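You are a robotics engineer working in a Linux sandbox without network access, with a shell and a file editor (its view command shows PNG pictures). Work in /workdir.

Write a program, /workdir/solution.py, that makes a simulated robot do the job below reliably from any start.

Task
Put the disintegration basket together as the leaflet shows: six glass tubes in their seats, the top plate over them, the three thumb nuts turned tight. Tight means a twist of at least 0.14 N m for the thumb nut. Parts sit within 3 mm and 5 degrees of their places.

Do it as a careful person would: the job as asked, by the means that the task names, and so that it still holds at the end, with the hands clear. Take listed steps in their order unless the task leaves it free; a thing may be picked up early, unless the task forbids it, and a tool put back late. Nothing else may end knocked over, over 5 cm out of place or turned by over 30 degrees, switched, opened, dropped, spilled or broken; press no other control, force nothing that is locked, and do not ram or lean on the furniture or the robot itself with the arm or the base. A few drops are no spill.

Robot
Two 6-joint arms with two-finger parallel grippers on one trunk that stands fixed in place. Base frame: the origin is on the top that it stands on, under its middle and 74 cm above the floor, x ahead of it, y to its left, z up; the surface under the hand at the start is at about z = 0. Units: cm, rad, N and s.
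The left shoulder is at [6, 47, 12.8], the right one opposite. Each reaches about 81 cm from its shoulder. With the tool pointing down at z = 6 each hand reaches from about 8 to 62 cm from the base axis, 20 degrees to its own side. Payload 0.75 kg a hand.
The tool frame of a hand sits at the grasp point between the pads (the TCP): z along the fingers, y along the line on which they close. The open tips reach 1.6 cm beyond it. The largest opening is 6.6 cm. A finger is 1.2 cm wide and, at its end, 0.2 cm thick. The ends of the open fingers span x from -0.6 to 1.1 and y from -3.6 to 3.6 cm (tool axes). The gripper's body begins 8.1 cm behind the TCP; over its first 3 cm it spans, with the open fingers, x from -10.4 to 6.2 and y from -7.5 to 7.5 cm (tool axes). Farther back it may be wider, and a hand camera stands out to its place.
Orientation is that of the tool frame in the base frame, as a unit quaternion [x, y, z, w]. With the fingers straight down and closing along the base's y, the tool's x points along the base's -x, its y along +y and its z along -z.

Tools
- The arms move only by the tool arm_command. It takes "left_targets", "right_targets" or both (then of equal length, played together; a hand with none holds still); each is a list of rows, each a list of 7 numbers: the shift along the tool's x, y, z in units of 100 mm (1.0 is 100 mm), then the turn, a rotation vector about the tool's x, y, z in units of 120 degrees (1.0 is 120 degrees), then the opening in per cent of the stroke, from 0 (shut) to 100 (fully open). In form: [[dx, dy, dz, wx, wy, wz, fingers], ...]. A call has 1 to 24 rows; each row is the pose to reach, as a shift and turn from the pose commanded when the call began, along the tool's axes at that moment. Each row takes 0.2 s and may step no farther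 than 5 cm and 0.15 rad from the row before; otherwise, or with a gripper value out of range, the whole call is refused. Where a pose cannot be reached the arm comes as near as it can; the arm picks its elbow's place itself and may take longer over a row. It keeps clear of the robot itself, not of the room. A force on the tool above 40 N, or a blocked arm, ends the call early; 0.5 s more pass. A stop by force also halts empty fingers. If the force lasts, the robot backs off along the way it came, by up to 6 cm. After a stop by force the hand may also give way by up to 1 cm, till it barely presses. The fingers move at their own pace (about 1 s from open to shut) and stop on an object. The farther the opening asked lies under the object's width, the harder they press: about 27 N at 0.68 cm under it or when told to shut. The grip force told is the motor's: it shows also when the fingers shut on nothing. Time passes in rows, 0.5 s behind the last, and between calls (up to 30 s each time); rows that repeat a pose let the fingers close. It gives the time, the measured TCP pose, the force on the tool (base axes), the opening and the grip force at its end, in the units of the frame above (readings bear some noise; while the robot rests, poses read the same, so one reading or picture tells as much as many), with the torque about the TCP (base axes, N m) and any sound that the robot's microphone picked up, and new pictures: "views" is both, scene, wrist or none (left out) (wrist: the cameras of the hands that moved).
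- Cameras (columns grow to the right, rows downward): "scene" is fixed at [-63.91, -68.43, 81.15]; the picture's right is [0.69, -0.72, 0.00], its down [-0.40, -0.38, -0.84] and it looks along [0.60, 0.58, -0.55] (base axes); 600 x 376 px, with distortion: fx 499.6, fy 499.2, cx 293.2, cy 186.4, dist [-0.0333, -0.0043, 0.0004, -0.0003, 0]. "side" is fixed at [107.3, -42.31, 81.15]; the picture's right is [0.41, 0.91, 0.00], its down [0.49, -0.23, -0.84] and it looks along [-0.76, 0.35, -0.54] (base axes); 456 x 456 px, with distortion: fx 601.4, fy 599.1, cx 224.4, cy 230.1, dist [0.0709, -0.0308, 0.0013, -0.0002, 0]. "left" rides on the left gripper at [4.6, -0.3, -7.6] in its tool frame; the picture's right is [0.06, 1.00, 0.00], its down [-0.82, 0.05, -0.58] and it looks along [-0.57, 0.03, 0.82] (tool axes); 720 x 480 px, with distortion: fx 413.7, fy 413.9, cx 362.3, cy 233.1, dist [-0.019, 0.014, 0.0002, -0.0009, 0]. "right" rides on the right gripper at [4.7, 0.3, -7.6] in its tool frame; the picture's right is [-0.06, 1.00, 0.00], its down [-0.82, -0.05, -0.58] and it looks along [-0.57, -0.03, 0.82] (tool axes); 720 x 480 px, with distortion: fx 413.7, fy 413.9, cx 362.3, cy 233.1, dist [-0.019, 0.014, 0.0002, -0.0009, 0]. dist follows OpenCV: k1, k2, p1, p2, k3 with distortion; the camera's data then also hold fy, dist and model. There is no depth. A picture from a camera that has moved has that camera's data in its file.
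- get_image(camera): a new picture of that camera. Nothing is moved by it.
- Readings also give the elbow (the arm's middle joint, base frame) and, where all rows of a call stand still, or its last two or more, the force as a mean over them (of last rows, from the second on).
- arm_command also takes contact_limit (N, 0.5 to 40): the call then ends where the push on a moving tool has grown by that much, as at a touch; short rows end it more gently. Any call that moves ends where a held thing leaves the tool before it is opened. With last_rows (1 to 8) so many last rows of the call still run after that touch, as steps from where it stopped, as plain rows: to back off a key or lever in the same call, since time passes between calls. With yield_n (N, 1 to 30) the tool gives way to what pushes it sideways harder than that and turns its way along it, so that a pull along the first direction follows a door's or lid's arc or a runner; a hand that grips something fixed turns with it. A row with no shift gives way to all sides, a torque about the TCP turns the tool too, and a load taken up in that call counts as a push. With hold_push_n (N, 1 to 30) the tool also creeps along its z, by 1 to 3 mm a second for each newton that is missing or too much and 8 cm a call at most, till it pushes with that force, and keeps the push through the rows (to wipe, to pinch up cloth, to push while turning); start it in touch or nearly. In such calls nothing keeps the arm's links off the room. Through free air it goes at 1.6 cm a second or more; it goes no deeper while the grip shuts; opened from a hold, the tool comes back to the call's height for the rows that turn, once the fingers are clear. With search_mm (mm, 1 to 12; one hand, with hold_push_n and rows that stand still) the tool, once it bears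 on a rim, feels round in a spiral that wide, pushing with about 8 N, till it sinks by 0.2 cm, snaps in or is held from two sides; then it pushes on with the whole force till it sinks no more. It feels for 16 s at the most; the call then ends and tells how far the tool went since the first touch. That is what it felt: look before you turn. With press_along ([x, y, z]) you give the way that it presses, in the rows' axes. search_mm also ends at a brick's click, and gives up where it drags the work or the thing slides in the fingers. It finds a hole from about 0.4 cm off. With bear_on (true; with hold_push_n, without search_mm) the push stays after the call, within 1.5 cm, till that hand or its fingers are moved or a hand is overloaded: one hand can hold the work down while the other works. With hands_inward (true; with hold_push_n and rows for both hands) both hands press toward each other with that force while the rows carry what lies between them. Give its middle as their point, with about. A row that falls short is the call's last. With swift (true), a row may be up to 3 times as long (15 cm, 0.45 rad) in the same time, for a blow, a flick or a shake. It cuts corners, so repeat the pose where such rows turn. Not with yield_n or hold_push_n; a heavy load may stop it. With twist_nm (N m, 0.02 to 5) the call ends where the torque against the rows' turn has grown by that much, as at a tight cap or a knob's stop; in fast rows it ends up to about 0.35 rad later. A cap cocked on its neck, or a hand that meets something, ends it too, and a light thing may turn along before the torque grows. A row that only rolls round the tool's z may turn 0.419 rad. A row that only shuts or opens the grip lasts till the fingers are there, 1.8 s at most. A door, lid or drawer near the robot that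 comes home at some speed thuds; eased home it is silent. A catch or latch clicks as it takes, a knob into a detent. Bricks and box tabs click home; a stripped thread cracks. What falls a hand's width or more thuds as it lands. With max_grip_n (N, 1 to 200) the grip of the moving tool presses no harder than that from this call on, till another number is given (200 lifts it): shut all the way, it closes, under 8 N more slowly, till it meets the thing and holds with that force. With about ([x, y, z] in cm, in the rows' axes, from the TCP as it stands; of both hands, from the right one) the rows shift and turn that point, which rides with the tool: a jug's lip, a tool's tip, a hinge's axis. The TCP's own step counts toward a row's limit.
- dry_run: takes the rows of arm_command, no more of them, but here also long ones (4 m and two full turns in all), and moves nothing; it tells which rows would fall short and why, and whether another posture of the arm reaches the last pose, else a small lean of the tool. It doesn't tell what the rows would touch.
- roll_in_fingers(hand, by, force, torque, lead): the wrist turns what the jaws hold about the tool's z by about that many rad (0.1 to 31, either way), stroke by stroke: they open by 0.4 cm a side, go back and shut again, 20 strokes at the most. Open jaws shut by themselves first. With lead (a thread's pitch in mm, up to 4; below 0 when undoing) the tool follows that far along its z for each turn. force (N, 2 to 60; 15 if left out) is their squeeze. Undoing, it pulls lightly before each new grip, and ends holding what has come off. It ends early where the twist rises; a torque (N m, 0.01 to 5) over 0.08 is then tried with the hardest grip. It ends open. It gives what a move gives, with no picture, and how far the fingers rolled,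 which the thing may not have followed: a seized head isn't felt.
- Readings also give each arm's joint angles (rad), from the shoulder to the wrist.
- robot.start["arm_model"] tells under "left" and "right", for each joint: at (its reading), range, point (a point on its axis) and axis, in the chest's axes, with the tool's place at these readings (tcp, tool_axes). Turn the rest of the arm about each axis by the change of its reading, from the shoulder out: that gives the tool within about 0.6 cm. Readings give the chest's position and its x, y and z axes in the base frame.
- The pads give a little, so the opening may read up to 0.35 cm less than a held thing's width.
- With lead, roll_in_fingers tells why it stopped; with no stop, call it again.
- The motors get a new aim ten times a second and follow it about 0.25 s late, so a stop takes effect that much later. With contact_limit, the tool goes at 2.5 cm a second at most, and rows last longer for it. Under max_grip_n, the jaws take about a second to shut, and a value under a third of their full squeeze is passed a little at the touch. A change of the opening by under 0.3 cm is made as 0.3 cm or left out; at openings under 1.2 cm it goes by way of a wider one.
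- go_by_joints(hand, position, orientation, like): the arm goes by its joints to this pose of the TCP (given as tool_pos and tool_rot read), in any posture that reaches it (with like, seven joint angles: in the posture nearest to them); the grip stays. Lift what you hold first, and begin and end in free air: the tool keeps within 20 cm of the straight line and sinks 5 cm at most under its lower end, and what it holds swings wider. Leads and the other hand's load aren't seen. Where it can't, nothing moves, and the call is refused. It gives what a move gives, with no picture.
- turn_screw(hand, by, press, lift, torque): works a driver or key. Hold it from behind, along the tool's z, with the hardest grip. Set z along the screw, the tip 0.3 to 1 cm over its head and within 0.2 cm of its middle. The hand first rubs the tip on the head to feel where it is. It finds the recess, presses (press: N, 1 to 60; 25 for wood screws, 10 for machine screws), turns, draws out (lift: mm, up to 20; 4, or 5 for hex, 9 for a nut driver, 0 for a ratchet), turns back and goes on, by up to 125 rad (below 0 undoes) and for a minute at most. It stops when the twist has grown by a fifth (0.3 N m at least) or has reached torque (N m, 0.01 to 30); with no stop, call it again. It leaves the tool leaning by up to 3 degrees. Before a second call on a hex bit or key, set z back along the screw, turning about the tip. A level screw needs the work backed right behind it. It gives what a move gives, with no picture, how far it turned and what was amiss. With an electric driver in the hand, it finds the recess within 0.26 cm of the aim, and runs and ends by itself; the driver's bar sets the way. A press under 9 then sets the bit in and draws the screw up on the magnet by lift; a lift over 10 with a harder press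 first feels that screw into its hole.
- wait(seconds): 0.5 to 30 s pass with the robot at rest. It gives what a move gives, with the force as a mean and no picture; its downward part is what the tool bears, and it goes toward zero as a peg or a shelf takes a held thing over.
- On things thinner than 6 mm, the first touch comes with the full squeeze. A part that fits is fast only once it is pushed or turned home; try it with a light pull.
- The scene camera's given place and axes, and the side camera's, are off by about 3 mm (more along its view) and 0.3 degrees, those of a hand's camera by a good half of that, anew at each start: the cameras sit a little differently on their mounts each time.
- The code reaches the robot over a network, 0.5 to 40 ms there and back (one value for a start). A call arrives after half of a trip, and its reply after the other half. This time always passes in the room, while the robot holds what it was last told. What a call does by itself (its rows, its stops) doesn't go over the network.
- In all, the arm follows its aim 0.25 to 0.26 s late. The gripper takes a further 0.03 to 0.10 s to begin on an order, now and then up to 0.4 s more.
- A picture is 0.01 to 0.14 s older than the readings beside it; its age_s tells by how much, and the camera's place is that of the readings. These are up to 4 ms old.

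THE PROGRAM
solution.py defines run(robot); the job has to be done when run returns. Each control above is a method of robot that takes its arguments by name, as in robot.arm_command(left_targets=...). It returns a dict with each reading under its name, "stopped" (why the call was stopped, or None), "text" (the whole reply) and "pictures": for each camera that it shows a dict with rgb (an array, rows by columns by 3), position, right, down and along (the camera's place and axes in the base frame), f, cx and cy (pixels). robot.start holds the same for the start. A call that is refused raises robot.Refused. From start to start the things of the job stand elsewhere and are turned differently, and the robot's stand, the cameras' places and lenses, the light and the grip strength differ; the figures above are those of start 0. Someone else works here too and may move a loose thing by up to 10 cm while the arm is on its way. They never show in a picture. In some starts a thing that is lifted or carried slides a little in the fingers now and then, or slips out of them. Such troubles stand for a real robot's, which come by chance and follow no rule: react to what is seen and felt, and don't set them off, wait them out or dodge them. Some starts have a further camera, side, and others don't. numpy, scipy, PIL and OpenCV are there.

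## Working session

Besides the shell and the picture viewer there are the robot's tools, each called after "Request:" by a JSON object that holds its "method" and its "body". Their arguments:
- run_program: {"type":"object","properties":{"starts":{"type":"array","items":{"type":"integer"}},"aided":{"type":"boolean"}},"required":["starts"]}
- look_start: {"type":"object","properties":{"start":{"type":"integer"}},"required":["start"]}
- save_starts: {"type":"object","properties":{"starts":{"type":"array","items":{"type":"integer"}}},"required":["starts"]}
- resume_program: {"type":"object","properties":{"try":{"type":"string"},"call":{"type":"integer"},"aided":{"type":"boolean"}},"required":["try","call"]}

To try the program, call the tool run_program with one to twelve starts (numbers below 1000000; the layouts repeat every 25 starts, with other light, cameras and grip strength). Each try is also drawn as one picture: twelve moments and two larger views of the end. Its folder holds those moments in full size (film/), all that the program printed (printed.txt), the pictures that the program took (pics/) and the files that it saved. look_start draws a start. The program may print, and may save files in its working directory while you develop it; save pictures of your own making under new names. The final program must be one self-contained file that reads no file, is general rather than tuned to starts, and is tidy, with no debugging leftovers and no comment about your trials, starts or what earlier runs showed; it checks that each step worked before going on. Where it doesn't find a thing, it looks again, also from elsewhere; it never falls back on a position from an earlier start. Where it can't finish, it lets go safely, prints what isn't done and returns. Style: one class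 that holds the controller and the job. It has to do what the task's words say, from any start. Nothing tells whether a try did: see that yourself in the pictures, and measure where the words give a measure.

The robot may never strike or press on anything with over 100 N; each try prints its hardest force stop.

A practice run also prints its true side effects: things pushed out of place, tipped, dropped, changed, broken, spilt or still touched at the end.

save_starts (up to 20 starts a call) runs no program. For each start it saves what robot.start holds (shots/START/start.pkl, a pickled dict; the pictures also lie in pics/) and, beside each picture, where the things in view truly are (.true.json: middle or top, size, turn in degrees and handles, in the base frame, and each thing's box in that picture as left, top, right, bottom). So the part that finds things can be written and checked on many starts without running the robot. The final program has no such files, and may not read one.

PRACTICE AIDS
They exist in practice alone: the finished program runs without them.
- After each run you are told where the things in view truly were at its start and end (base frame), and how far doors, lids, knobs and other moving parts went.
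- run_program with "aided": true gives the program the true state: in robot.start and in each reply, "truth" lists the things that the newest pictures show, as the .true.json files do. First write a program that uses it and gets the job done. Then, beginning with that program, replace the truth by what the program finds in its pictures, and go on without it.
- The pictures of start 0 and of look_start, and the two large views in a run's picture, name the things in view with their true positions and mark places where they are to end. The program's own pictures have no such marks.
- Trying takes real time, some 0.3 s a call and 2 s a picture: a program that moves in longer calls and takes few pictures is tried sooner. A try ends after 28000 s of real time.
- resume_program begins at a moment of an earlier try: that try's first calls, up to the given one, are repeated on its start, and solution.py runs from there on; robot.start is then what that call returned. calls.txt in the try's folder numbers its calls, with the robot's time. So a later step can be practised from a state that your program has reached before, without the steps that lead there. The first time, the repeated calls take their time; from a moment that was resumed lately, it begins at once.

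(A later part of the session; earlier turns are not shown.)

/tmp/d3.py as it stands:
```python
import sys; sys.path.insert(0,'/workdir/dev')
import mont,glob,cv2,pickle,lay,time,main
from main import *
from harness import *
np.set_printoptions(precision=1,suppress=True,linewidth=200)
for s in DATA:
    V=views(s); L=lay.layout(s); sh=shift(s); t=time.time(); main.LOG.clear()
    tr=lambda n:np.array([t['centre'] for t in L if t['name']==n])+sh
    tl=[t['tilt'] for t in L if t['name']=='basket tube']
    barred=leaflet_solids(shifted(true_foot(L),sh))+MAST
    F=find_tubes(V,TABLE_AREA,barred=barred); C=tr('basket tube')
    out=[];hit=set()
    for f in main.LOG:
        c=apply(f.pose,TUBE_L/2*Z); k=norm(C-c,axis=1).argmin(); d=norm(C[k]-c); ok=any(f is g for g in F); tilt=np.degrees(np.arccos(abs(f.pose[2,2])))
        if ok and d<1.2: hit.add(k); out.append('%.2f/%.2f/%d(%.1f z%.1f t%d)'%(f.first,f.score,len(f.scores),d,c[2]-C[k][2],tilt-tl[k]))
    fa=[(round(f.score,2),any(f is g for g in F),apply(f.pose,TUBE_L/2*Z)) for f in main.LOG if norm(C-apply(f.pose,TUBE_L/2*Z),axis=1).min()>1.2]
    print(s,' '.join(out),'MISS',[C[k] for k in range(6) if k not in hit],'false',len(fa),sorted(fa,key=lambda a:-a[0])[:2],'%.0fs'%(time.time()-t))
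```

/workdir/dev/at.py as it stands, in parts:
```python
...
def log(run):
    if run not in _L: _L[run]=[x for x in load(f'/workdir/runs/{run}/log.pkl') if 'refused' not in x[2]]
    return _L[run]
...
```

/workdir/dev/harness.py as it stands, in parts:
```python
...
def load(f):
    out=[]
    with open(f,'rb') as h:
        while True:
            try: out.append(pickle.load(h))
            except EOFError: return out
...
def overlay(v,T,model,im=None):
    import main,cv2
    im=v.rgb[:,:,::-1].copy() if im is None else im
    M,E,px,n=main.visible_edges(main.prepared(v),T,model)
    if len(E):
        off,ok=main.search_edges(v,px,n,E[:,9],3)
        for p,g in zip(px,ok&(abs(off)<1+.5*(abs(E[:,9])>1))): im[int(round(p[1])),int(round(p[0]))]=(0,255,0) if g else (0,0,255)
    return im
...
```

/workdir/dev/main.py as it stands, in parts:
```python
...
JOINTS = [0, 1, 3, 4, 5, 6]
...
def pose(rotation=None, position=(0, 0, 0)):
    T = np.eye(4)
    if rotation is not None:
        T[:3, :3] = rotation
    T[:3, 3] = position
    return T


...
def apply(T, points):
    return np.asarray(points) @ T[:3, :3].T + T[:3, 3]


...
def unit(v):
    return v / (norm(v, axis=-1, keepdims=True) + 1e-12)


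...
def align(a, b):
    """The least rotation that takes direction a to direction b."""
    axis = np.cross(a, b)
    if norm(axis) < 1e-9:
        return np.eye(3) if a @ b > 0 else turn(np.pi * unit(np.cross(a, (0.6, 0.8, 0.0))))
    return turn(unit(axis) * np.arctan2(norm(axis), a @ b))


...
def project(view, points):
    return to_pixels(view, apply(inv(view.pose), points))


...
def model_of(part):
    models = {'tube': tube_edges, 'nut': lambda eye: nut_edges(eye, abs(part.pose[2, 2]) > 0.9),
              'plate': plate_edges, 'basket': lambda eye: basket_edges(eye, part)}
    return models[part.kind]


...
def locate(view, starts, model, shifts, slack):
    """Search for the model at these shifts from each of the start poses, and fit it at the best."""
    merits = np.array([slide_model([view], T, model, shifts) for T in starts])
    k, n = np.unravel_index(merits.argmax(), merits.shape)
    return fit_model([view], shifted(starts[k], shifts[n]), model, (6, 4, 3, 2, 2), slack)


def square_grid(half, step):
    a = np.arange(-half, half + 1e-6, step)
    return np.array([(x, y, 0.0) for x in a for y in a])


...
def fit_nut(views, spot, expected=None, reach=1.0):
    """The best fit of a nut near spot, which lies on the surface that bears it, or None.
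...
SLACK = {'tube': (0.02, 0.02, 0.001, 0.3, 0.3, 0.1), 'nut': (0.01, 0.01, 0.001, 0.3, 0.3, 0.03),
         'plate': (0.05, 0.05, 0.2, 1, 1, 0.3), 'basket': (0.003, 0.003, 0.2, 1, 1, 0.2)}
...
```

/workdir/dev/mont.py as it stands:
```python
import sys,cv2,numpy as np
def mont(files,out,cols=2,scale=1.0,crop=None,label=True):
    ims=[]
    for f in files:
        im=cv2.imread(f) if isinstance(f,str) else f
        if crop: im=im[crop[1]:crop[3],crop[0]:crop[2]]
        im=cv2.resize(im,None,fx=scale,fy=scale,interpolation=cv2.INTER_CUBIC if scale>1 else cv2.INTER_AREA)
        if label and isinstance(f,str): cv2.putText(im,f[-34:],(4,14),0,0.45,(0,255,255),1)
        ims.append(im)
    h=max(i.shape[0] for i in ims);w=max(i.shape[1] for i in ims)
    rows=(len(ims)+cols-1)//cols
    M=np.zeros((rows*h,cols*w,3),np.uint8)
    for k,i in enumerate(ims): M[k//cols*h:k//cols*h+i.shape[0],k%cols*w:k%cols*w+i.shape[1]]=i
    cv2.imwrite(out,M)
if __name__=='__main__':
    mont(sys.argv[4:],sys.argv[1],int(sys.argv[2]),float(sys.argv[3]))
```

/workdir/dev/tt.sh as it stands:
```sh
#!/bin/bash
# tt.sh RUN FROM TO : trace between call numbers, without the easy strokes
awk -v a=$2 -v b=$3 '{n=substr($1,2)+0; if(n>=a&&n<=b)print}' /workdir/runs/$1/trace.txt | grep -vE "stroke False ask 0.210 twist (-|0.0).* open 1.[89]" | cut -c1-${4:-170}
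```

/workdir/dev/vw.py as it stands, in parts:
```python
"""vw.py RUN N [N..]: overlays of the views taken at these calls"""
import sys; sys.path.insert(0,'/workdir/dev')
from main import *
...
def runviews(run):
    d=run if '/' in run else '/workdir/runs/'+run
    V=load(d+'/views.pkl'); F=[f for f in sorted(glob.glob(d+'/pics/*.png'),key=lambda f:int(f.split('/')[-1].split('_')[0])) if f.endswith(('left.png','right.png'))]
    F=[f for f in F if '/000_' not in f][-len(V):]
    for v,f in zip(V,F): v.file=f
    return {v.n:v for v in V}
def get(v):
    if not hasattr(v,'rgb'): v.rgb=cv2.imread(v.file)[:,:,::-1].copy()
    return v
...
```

View /workdir/v/a.png

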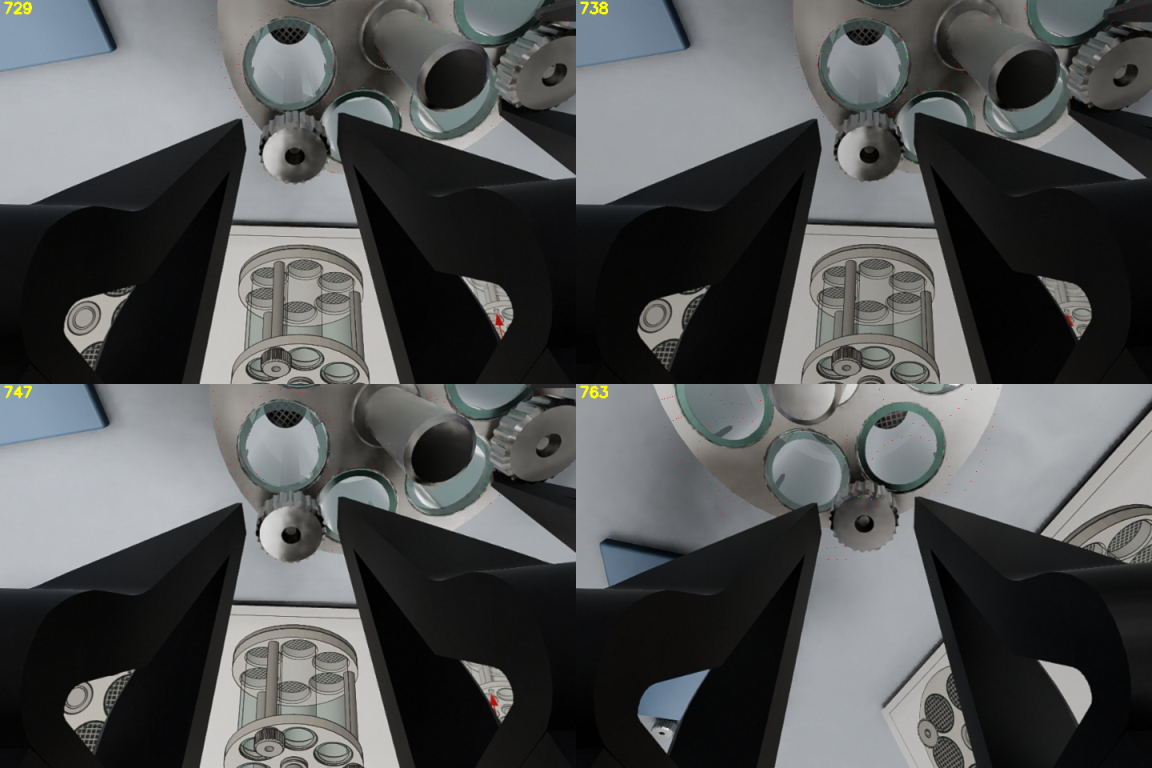

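```bash
cd /workdir; dev/tt.sh 034_start10 470 490; echo; dev/tt.sh 034_start0 684 790; dev/tt.sh 034_start0 950 1105 | grep -v "see basket"
```

```text
[470 583s]   grip right 1.79 -> 1.78 [18.62 -0.91 11.67]
[472 586s]   see basket [18.21 -0.98 -0.04] d [ 0.46  0.01 -0.01  0.05] 0.88/197 err [-0.28 -0.18 -0.06] t0
[472 586s] STEP 11 [0, 1, 2, 3, 4, 5] True set() set() cpu 41
[474 590s]  take nut z [ 0.    0.25 -0.97] o 3.4 c 0.8
[477 597s]   see nut [ 34.7  -36.36   0.05] d [-0.   -0.11  0.    0.01] 1.00/52 err [-0.6  -0.36  0.05] t0
[483 602s]   grip right 0.00 -> 1.88 [ 34.73 -36.79   1.91]
[485 604s]   held nut [-0.1   0.    1.89] [ 0.25  0.   -0.97] 1.00 err [-0.65 -0.34  0.08] t0
[485 604s]  mate
[485 604s] TROUBLE there is no clear way for the arm ['next_nut:1866', 'put_nut_on:1875', 'mate:1712', 'travel:1332']
[485 604s]  recover
[486 607s]  set_down
[488 611s]   held nut [-0.1   0.    1.89] [ 0.25  0.   -0.97] 0.95 err [-0.61 -0.41 -0.01] t1
[490 614s]   press lag [0.09 0.02 0.18] F [ 0.5 -0.3 14.3]

[685 824s]   see basket [17.86  1.58 -0.  ] d [-0.01  0.01 -0.04 -0.07] 0.93/280 err [-0.24 -0.22 -0.03] t0
[686 828s] STEP 12 [0, 1, 2, 3, 4, 5] True {1} {1} cpu 40
[692 840s]  take nut z [-0.01 -0.06 -1.  ] o 3.4 c -1.7
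[694 846s]   see nut [ 22.52 -30.49   0.89] d [ 0.05  0.08  0.07 -0.07] 0.68/74 err [-0.1  -0.08 -0.09] t90
[700 852s]   grip right 0.00 -> 1.91 [ 22.4  -31.89   2.27]
[702 854s]   held nut [ 1.46 -0.07  1.42] [-1.   -0.    0.09] 0.78 err [-0.11 -0.26 -0.23] t90
[702 854s]  set_down
[704 858s]   held nut [ 1.46 -0.08  1.43] [-1.   -0.    0.09] 0.83 err [ 0.01 -0.23 -0.32] t87
[706 861s]   press lag [-0.01 -0.09 -0.02] F [0.1 0.5 4.5]
[708 863s]   grip right 2.91 -> 2.9 [ 33.93 -32.67   2.38]
[709 865s] STEP 13 [0, 1, 2, 3, 4, 5] True {1} {1} cpu 43
[715 879s]  take nut z [-0.4   0.71 -0.58] o 3.4 c 0.3
[718 888s]   see nut [ 33.59 -32.68   0.98] d [ 0.02  0.48 -1.04  0.04] 0.52/52 err [ 0.18 -1.21 -0.02] t90
[721 890s]   see nut [ 33.6  -32.68   0.94] d [-0.    0.01  0.01 -0.04] 0.58/52 err [ 0.2  -1.2  -0.06] t90
[727 896s]   grip right 0.00 -> 0.0 [ 34.58 -34.5    2.02]
[727 896s] TROUBLE the fingers missed the nut ['next_nut:1867', 'turn_upright:1687', 'take:1621']
[727 896s]  recover
[729 898s]   grip right 0.80 -> 0.79 [ 34.62 -34.49   2.04]
[731 904s] survey
[779 965s]   see basket [17.88  1.59  0.02] d [ 0.03  0.03 -0.03 -0.05] 0.95/280 err [-0.22 -0.22 -0.  ] t0
[780 968s]   found 8 [('b', 17.9, 1.6, 4.6, 1.0), ('n', 15.5, -21.6, 1.4, 0.3499999940395355), ('n', 32.9, -32.5, 0.6, 0.3400000035762787)]
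[780 968s] STEP 14 [0, 1, 2, 3, 4, 5] True {1} {1} cpu 51
[782 972s]  take nut z [ 0.  0. -1.] o 3.4 c -2.7
[784 973s]   see nut [ 15.22 -21.49   0.89] d [ 0.   -0.04  0.01 -0.  ] 1.00/52 err [-0.28 -0.19  0.09] t0
[790 978s]   grip right 0.00 -> 1.81 [ 15.32 -21.41   2.77]
[954 1211s]   found 8 [('b', 18.9, 0.4, 4.6, 1.0), ('n', 32.8, -32.8, 0.6, 0.33000001311302185)]
[954 1211s] STEP 16 [0, 1, 2, 3, 4, 5] True {0, 1} {0, 1} cpu 58
[960 1227s]  take nut z [-0.39  0.71 -0.59] o 3.4 c 0.8
[963 1236s]   see nut [ 33.47 -32.39   0.89] d [-0.02  0.25 -0.71  0.06] 0.52/52 err [ 0.06 -0.91 -0.12] t90
[966 1237s]   relocate FAILED nut [ 33.47 -32.39   0.89]
[966 1237s] TROUBLE the nut is not where it was ['next_nut:1867', 'turn_upright:1687', 'take:1617', 'reach_for:1603', 'relocate:1544']
[966 1237s]  recover
[967 1242s] survey
[1016 1306s]   found 8 [('b', 18.7, 0.7, 4.6, 1.0), ('n', 32.8, -32.6, 0.6, 0.3499999940395355)]
[1016 1306s] STEP 17 [0, 1, 2, 3, 4, 5] True {0, 1} {0, 1} cpu 64
[1022 1319s]  take nut z [-0.38  0.7  -0.6 ] o 2.8 c 0.0
[1025 1328s]   see nut [ 33.57 -32.57   0.89] d [-0.    0.44 -0.86 -0.04] 0.54/52 err [ 0.16 -1.09 -0.1 ] t90
[1028 1330s]   see nut [ 33.59 -32.64   0.86] d [ 0.02  0.02 -0.07 -0.03] 0.54/52 err [ 0.18 -1.16 -0.13] t90
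[1035 1336s]   grip right 0.00 -> 0.0 [ 34.4  -34.4    1.97]
[1035 1336s] TROUBLE the fingers missed the nut ['next_nut:1867', 'turn_upright:1687', 'take:1621']
[1035 1336s]  recover
[1037 1338s]   grip right 0.80 -> 0.79 [ 34.41 -34.4    1.98]
[1039 1345s] survey
[1088 1408s]   found 8 [('b', 18.7, 0.7, 4.6, 1.0), ('n', 32.8, -32.6, 0.6, 0.3400000035762787)]
[1088 1408s] STEP 18 [0, 1, 2, 3, 4, 5] True {0, 1} {0, 1} cpu 71
[1094 1421s]  take nut z [-0.32  0.73 -0.6 ] o 2.8 c 0.6
[1097 1429s]   see nut [ 33.46 -32.2    0.8 ] d [-0.03  0.12 -0.49  0.01] 0.75/52 err [ 0.   -0.76 -0.19] t90
[1103 1435s]   grip right 0.00 -> 0.0 [ 34.14 -34.04   1.81]
[1103 1435s] TROUBLE the fingers missed the nut ['next_nut:1867', 'turn_upright:1687', 'take:1621']
```

```bash
cd /workdir; cat > dev/d8.py <<'E'
import sys; sys.path.insert(0,'/workdir/dev')
from vw import *
run=sys.argv[1]; V=runviews(run); ims=[]
for n in sys.argv[2:]:
    v=get(V[max(k for k in V if k<=int(n))]); im=v.rgb[:,:,::-1].copy()
    cv2.putText(im,str(v.n),(4,16),0,.6,(0,255,255),2); ims.append(im)
mont.mont(ims,'/workdir/v/a.png',2,.85)
E
python3 dev/d8.py 034_start0 715 718 721 1097; sed -n 212,250p src/p4_finding.py
```

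```text
def collar_glint(views, T):
    """How much the brightness varies round the collar of a nut on its side, if that is where the collar is."""
    glints = [0.0]
    for view in views:
        eye = apply(inv(T), view.pose[:3, 3])
        E = rim_edges(0.15 * Z, COLLAR_R, 48)
        E = E[(near_side(E, eye) > 0.4) & ~behind(E, eye, 0 * Z, NUT_R + 0.1, COLLAR_H, NUT_H)]
        if len(E) > 8:
            brightness = sample(view.layers, project(view, apply(T, E[:, :3])))[:, 0]
            glints.append(np.log((np.percentile(brightness, 90) + 20) / (np.percentile(brightness, 25) + 20)))
    return max(glints)


def fit_nut(views, spot, expected=None, reach=1.0):
    """The best fit of a nut near spot, which lies on the surface that bears it, or None.

    The nut may be upright, upside down or on its side; expected is the likely direction of its axis.
    """
    shifts = square_grid(reach, 0.07)
    fits = []
    for T in (axis_pose(spot, Z), axis_pose(spot + NUT_H * Z, -Z)):
        start = shifted(T, shifts[slide_model(views[:1], T, nut_edges, shifts).argmax()])
        fits.append(fit_together(views, start, nut_edges, (6, 4, 3, 2), [0.01, 0.01, 0.001, 0.3, 0.3, 0.3]))
    flat = fits[0] if fits[0].score > fits[1].score + 0.1 else fits[1]
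    if flat.score > 0.75:
        return flat
    middle = (COLLAR_H + NUT_H) / 2
    lying = [axis_pose(spot + NUT_R * Z - polar(a, middle), polar(a)) for a in np.radians(np.arange(0, 180, 10))]
    merits = np.array([slide_model(views, T, knurl_edges, shifts) + slide_model(views, T, nut_edges, shifts) / 2 for T in lying])
    k, n = np.unravel_index(merits.argmax(), merits.shape)
    fits = [fit_together(views, shifted(lying[k], shifts[n]) @ flip, nut_edges, (5, 3, 2), [0.05, 0.05, 0.001, 0.1, 0.1, 0.1])
            for flip in (np.eye(4), pose(turn(np.pi * X), 2 * middle * Z))]
    side = max(fits, key=lambda fit: fit.score + 0.5 * collar_glint(views, fit.pose)
               + (0 if expected is None else fit.pose[:3, 2] @ expected))
    return max((fit for fit in (flat, side) if fit.score > 0.55), key=lambda fit: fit.score, default=None)
```

View /workdir/v/a.png

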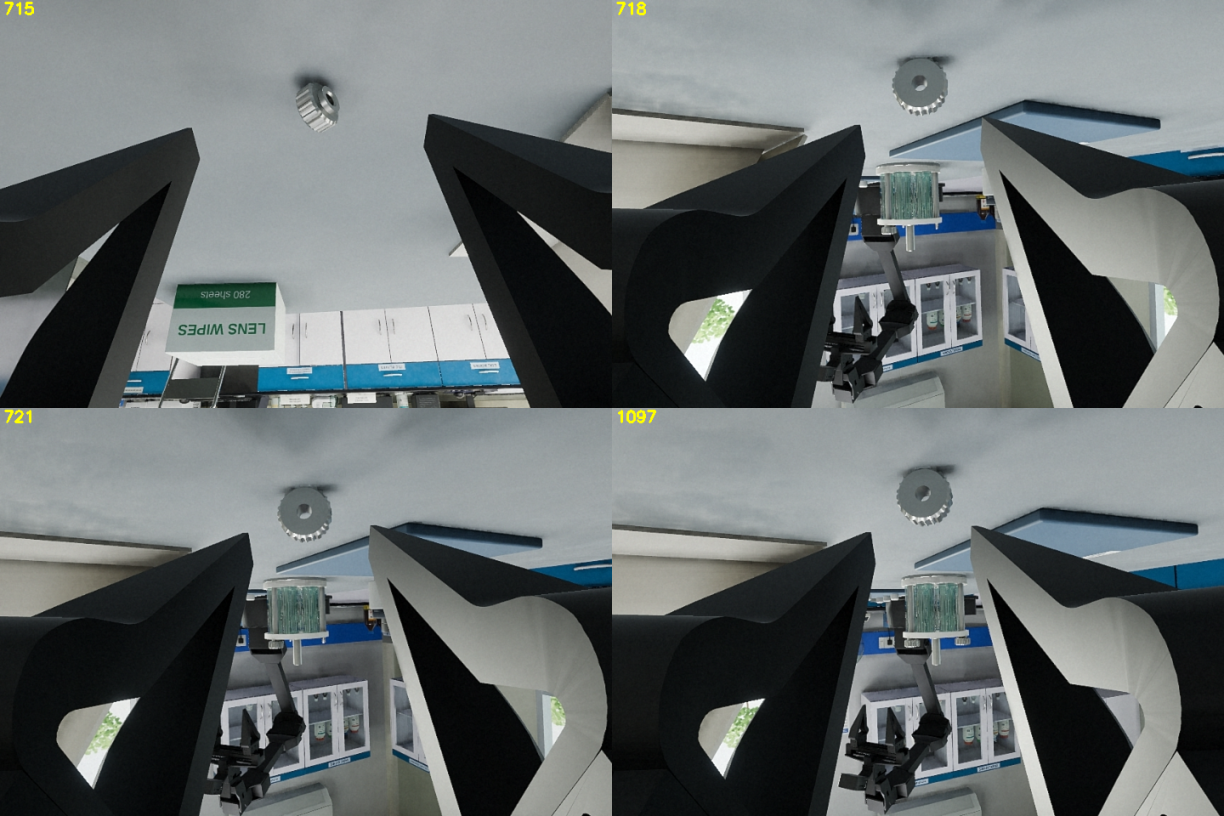

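```bash
cd /workdir; cat > dev/d9.py <<'E'
import sys; sys.path.insert(0,'/workdir/dev')
from vw import *
run='034_start0'; V=runviews(run); ims=[]
for first,ns in ((709,(718,721,724)),(954,(963,966)),(1016,(1025,1028,1033)),(1088,(1097,1101))):
    d,_=pickle.load(open(f'/workdir/runs/{run}/ck_{first}.pkl','rb'))
    nut=max([p for p in d['parts'] if p.kind=='nut'],key=lambda n:n.merit)
    spot=apply(nut.pose,.8*Z)*(1,1,0)
    vs=[get(V[k]) for k in sorted(V) if first<k<=first+6]
    f=fit_nut(vs,spot,nut.expected); nut.pose=f.pose
    t=min([t for t in vs[-1].truth if t['name']=='thumb nut'],key=lambda t:norm(t['centre']-spot))
    print(first,len(vs),'fit',f.score,apply(f.pose,.6*Z)-t['centre'],f.pose[:3,2])
    for n in ns:
        v=get(V[max(k for k in V if k<=n)]); sight=unit(v.pose[:3,3]-nut.pose[:3,3])
        g=locate(v,[nut.pose],model_of(nut),square_grid(1.2,.08)@align(Z,sight).T,SLACK['nut'])
        print('  ',v.n,sight,'%.2f'%g.score,g.groups,(g.pose-nut.pose)[:3,3],'err',apply(g.pose,.6*Z)-t['centre'])
        im=overlay(v,g.pose,model_of(nut)); c=project(v,apply(g.pose,.6*Z)[None])[0].astype(int); ims.append(cv2.resize(im[max(c[1]-60,0):c[1]+60,c[0]-60:c[0]+60],(280,280)))
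mont.mont(ims,'/workdir/v/a.png',5,1)
E
python3 dev/d9.py
```

```text
709 3 fit 0.6383253279805005 [-0.3  -0.17 -0.06] [ 0.49 -0.87 -0.  ]
   718 [ 0.45 -0.85  0.27] 0.79 {0: np.float64(0.75), 1: np.float64(0.875)} [-0.   -0.11 -0.31] err [-0.3  -0.27 -0.37]
   721 [ 0.45 -0.86  0.23] 0.85 {0: np.float64(0.7777777777777778), 1: np.float64(1.0)} [ 0.02 -0.08 -0.3 ] err [-0.28 -0.24 -0.36]
   721 [ 0.45 -0.86  0.23] 0.85 {0: np.float64(0.7777777777777778), 1: np.float64(1.0)} [ 0.02 -0.08 -0.3 ] err [-0.28 -0.24 -0.36]
954 3 fit 0.7209280878151922 [-0.19 -0.2  -0.18] [ 0.48 -0.87 -0.  ]
   963 [ 0.46 -0.85  0.28] 0.79 {0: np.float64(0.7222222222222222), 1: np.float64(0.9375)} [-0.1  -0.11 -0.17] err [-0.29 -0.31 -0.35]
   966 [ 0.44 -0.87  0.24] 0.85 {0: np.float64(0.7777777777777778), 1: np.float64(1.0)} [-0.07 -0.1  -0.17] err [-0.26 -0.3  -0.35]
1016 3 fit 0.6143752257634277 [-0.28 -0.23 -0.07] [ 0.48 -0.88  0.02]
   1025 [ 0.44 -0.84  0.3 ] 0.85 {0: np.float64(0.8611111111111112), 1: np.float64(0.8125)} [ 0.01 -0.11 -0.29] err [-0.27 -0.34 -0.36]
   1028 [ 0.44 -0.86  0.25] 0.81 {0: np.float64(0.7777777777777778), 1: np.float64(0.875)} [ 0.02 -0.08 -0.28] err [-0.26 -0.31 -0.34]
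   1033 [ 0.44 -0.88  0.16] 0.77 {0: np.float64(0.75), 1: np.float64(0.8125)} [ 0.04 -0.05 -0.27] err [-0.24 -0.28 -0.33]
1088 3 fit 0.6470304581472878 [-0.12 -0.27 -0.2 ] [ 0.4  -0.92  0.02]
   1097 [ 0.36 -0.89  0.29] 0.83 {0: np.float64(0.75), 1: np.float64(1.0)} [-0.07 -0.08 -0.14] err [-0.19 -0.34 -0.34]
   1101 [ 0.36 -0.92  0.16] 0.94 {0: np.float64(0.9444444444444444), 1: np.float64(0.9375)} [-0.06 -0.06 -0.12] err [-0.18 -0.32 -0.33]
```

View /workdir/v/a.png

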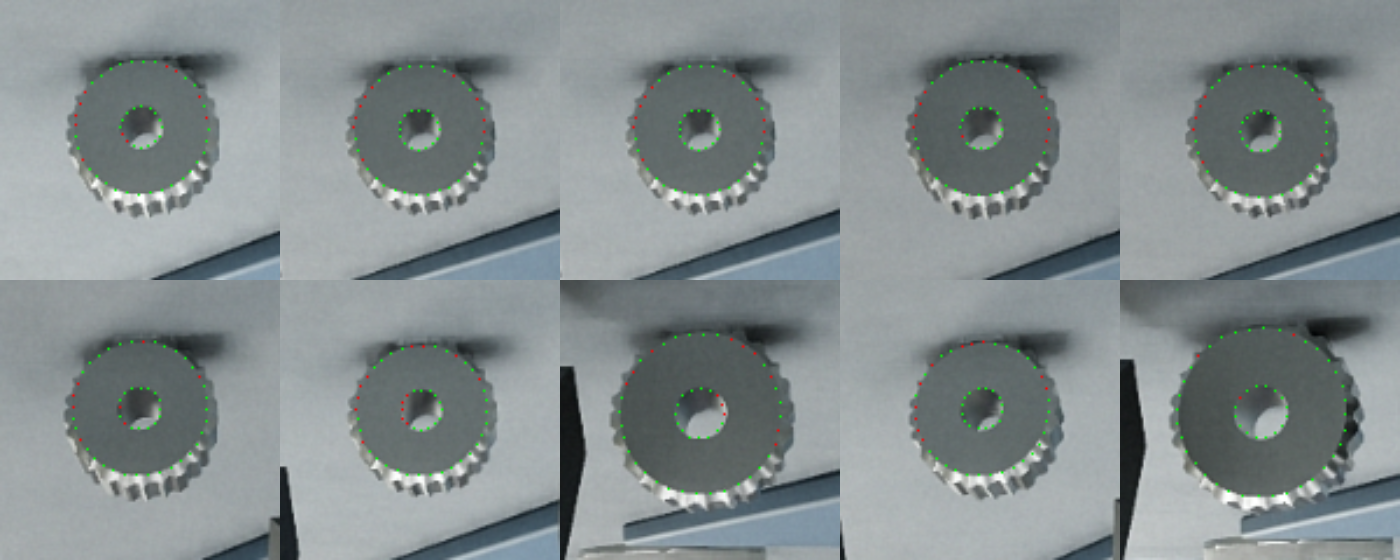

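```bash
cd /workdir/dev; cat d3.py; python3 d3.py 034 2>&1 | cut -c1-170 | head -70
```

```text
import sys,re,glob; sys.path.insert(0,'/workdir/dev')
from harness import *
for d in sorted(glob.glob(f'/workdir/runs/{sys.argv[1]}_start*')):
    L=load(d+'/log.pkl'); G=[r[h+'_grasp_force'] for n,k,r in L if 'twist_nm' in k for h in ('left','right') if h+'_targets' in k and h+'_grasp_force' in r]
    print(d.split('_')[-1],'grip',np.round(np.median(G),1) if G else None)
    rel=None; ev=[]
    for l in open(d+'/trace.txt'):
        m=re.search(r'nut height (\S+) \(\(\[(.*?), (.*?), (.*?)\], (.*?), \d+\), \[\(\[.*?\], (.*?)\)',l)
        if m:
            h,x,y,z,a,f=map(float,m.groups()); r=a-f
            if ev and any(e[0]!='.' for e in ev) and rel is not None: print('   h %.2f'%h0,' '.join(ev),'-> drel',int((r-rel+60)%120-60) if len(ev)==1 else '?','moved %.1f'%np.hypot(x-p[0],y-p[1]),'h %.2f'%h)
            rel=r; ev=[]; p=(x,y); h0=h
        m=re.search(r'stroke (\w+) ask (\S+) twist (\S+) turned (\S+) open (\S+)',l)
        if m:
            s,ask,tw,t,o=m.groups()
            ev.append(f'STOP{ask}/{t}' if s=='True' else '.' if float(tw)<.125 else f'hard{tw}')
        if 'TROUBLE' in l and 'screw' in l: ev.append('LEFT' if 'left the' in l else 'MISS')
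start0 grip 27.1
   h 0.07 . STOP0.210/1.00 -> drel ? moved 0.7 h 0.07
   h -0.06 STOP0.210/-1.55 -> drel 55 moved 0.3 h -0.11
start1 grip 27.0
   h 0.04 STOP0.210/0.97 -> drel -32 moved 0.3 h 0.01
   h 0.13 . . hard0.138 -> drel ? moved 0.2 h 0.07
   h 0.07 STOP0.195/1.19 -> drel -34 moved 1.3 h 0.10
   h 0.04 . . hard0.130 -> drel ? moved 0.0 h 0.00
   h 0.00 LEFT -> drel -44 moved 1.1 h 0.05
   h 0.12 LEFT -> drel -12 moved 1.5 h 0.03
   h 0.02 . LEFT -> drel ? moved 1.9 h 0.14
   h 0.03 STOP0.210/-0.20 -> drel -2 moved 0.5 h 0.03
start10 grip 32.9
   h -0.02 LEFT -> drel -19 moved 0.0 h 0.11
   h 0.24 STOP0.210/-0.56 -> drel -4 moved 0.1 h 0.13
start13 grip 33.0
   h 0.03 . hard0.153 -> drel ? moved 0.1 h 0.03
   h 0.04 . . . MISS -> drel ? moved 2.1 h 0.06
   h 0.01 STOP0.210/-1.09 -> drel -48 moved 0.0 h 0.07
start14 grip 32.0
   h 0.09 STOP0.210/1.42 -> drel 49 moved 0.1 h 0.07
   h -0.00 . . hard0.172 -> drel ? moved 0.1 h -0.06
   h -0.06 STOP0.195/-0.50 -> drel -11 moved 0.2 h -0.07
   h 0.11 . . hard0.126 -> drel ? moved 0.4 h 0.07
   h 0.07 . . hard0.144 -> drel ? moved 0.3 h 0.08
start17 grip 32.0
   h 0.03 STOP0.210/1.12 -> drel -37 moved 0.6 h -0.01
   h 0.06 STOP0.210/0.79 -> drel -33 moved 0.8 h 0.05
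   h 0.12 . . hard0.145 -> drel ? moved 0.1 h 0.04
   h 0.04 STOP0.195/0.98 -> drel -27 moved 0.9 h 0.02
start18 grip 32.9
   h 0.27 hard0.128 -> drel 27 moved 0.6 h 0.28
   h -0.04 . . hard0.132 -> drel ? moved 0.6 h -0.06
   h -0.04 hard0.145 -> drel -1 moved 0.4 h -0.05
start22 grip 33.0
   h 0.07 . . hard0.139 -> drel ? moved 0.0 h 0.00
   h 0.00 STOP0.195/1.24 -> drel -38 moved 0.6 h 0.16
   h -0.01 STOP0.180/0.15 -> drel 0 moved 0.8 h 0.00
   h 0.04 STOP0.210/0.70 -> drel -14 moved 0.8 h 0.02
   h 0.08 . . hard0.169 -> drel ? moved 0.1 h 0.04
   h 0.04 STOP0.195/0.62 -> drel -13 moved 0.5 h 0.01
```

```bash
cd /workdir/dev; cat > d10.py <<'E'
from at import *
import sys
for run in ('034_start0','034_start1','034_start10','034_start13','034_start14','034_start22'):
    L=log(run)
    for n,(name,k,r) in enumerate(L):
        if 'twist_nm' in k and r.get('stopped'):
            h='left' if 'left_targets' in k else 'right'
            p=next(x[2] for x in L[n-1::-1] if h+'_joint angles' in x[2])
            dq=np.array(r[h+'_joint angles'])-p[h+'_joint angles']
            print(run[4:],n,h,'q5 %.2f'%p[h+'_joint angles'][6],'dq',dq[JOINTS],'dt %.1f'%(r['clock']-p['clock']),'|',r['stopped'][:150])
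E
python3 d10.py; ../dev/tt.sh 034_start0 860 896
```

```text
start0 658 right q5 0.77 dq [-0.01  0.    0.   -0.    0.    1.  ] dt 2.7 | stopped in row 7 (right hand): the torque grew by the amount asked; the commanded pose is now the measured one
start0 895 left q5 -0.23 dq [ 0.    0.    0.    0.    0.01 -1.54] dt 2.4 | stopped in row 9 (left hand): the torque grew by the amount asked; the commanded pose is now the measured one
start1 578 right q5 0.99 dq [ 0.    0.    0.   -0.    0.    0.97] dt 2.9 | stopped in row 6 (right hand): the torque grew by the amount asked; the commanded pose is now the measured one
start1 756 right q5 1.13 dq [0.02 0.   0.   0.   0.01 1.19] dt 3.2 | stopped in row 7 (right hand): the torque grew by the amount asked; the commanded pose is now the measured one
start1 931 right q5 -2.71 dq [-0.    0.   -0.01  0.    0.    1.58] dt 3.7 | stopped in row 8 (right hand): the held thing left the tool; the commanded pose is now the measured one
start1 1006 left q5 -1.11 dq [-0.01 -0.    0.   -0.   -0.   -1.53] dt 2.8 | stopped in row 7 (left hand): the held thing left the tool; the commanded pose is now the measured one
start1 1082 left q5 -1.20 dq [ 0.    0.    0.    0.    0.01 -1.19] dt 2.4 | stopped in row 6 (left hand): the held thing left the tool; the commanded pose is now the measured one
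start1 1160 left q5 -1.31 dq [-0.01  0.   -0.   -0.01  0.   -0.2 ] dt 1.4 | stopped in row 4 (left hand): the torque grew by the amount asked; the commanded pose is now the measured one
start10 687 right q5 -2.84 dq [-0.03 -0.    0.   -0.02  0.    1.59] dt 3.8 | stopped in row 8 (right hand): the held thing left the tool; the commanded pose is now the measured one
start10 769 left q5 2.31 dq [-0.01  0.   -0.   -0.    0.   -0.56] dt 1.8 | stopped in row 4 (left hand): the torque grew by the amount asked; the commanded pose is now the measured one
start13 997 left q5 2.62 dq [-0.01  0.    0.    0.01 -0.01 -1.1 ] dt 2.9 | stopped in row 6 (left hand): the torque grew by the amount asked; the commanded pose is now the measured one
start13 1274 right q5 1.27 dq [-0.   -0.    0.   -0.    0.    1.57] dt 3.1 | stopped in row 8 (right hand): the held thing left the tool; the commanded pose is now the measured one
start14 616 right q5 0.89 dq [0.   0.   0.   0.   0.   1.42] dt 3.4 | stopped in row 7 (right hand): the torque grew by the amount asked; the commanded pose is now the measured one
start14 775 left q5 -0.34 dq [ 0.   0.   0.   0.   0.  -0.5] dt 1.7 | stopped in row 4 (left hand): the torque grew by the amount asked; the commanded pose is now the measured one
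start14 1458 left q5 2.51 dq [ 0.   -0.    0.    0.   -0.   -1.18] dt 2.4 | stopped in row 6 (left hand): the held thing left the tool; the commanded pose is now the measured one
start22 791 right q5 1.13 dq [ 0.01 -0.    0.    0.    0.01  1.24] dt 2.6 | stopped in row 7 (right hand): the torque grew by the amount asked; the commanded pose is now the measured one
start22 802 right q5 1.13 dq [0.01 0.   0.   0.01 0.   0.15] dt 1.4 | stopped in row 4 (right hand): the torque grew by the amount asked; the commanded pose is now the measured one
start22 1000 right q5 1.13 dq [0.01 0.   0.   0.   0.01 0.7 ] dt 2.1 | stopped in row 5 (right hand): the torque grew by the amount asked; the commanded pose is now the measured one
start22 1190 right q5 0.83 dq [0.   0.   0.   0.   0.01 0.62] dt 1.9 | stopped in row 4 (right hand): the torque grew by the amount asked; the commanded pose is now the measured one
[867 1089s]   nut height 0.11 (([15.7, -1.6, 9.0], -45.0, 0), [([18.4, 1.3, 4.6], 136.0)])
[876 1104s]   nut height 0.09 (([15.8, -1.7, 9.0], 42.0, 0), [([18.5, 1.2, 4.6], 137.0)])
[885 1120s]   nut height 0.00 (([15.9, -1.8, 8.9], 128.0, 0), [([18.5, 1.2, 4.6], 138.0)])
[894 1136s]   nut height -0.06 (([16.0, -2.0, 8.9], -146.0, 0), [([18.6, 1.0, 4.6], 139.0)])
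[895 1138s]   stroke True ask 0.210 twist -0.071 turned -1.55 open 1.84
```

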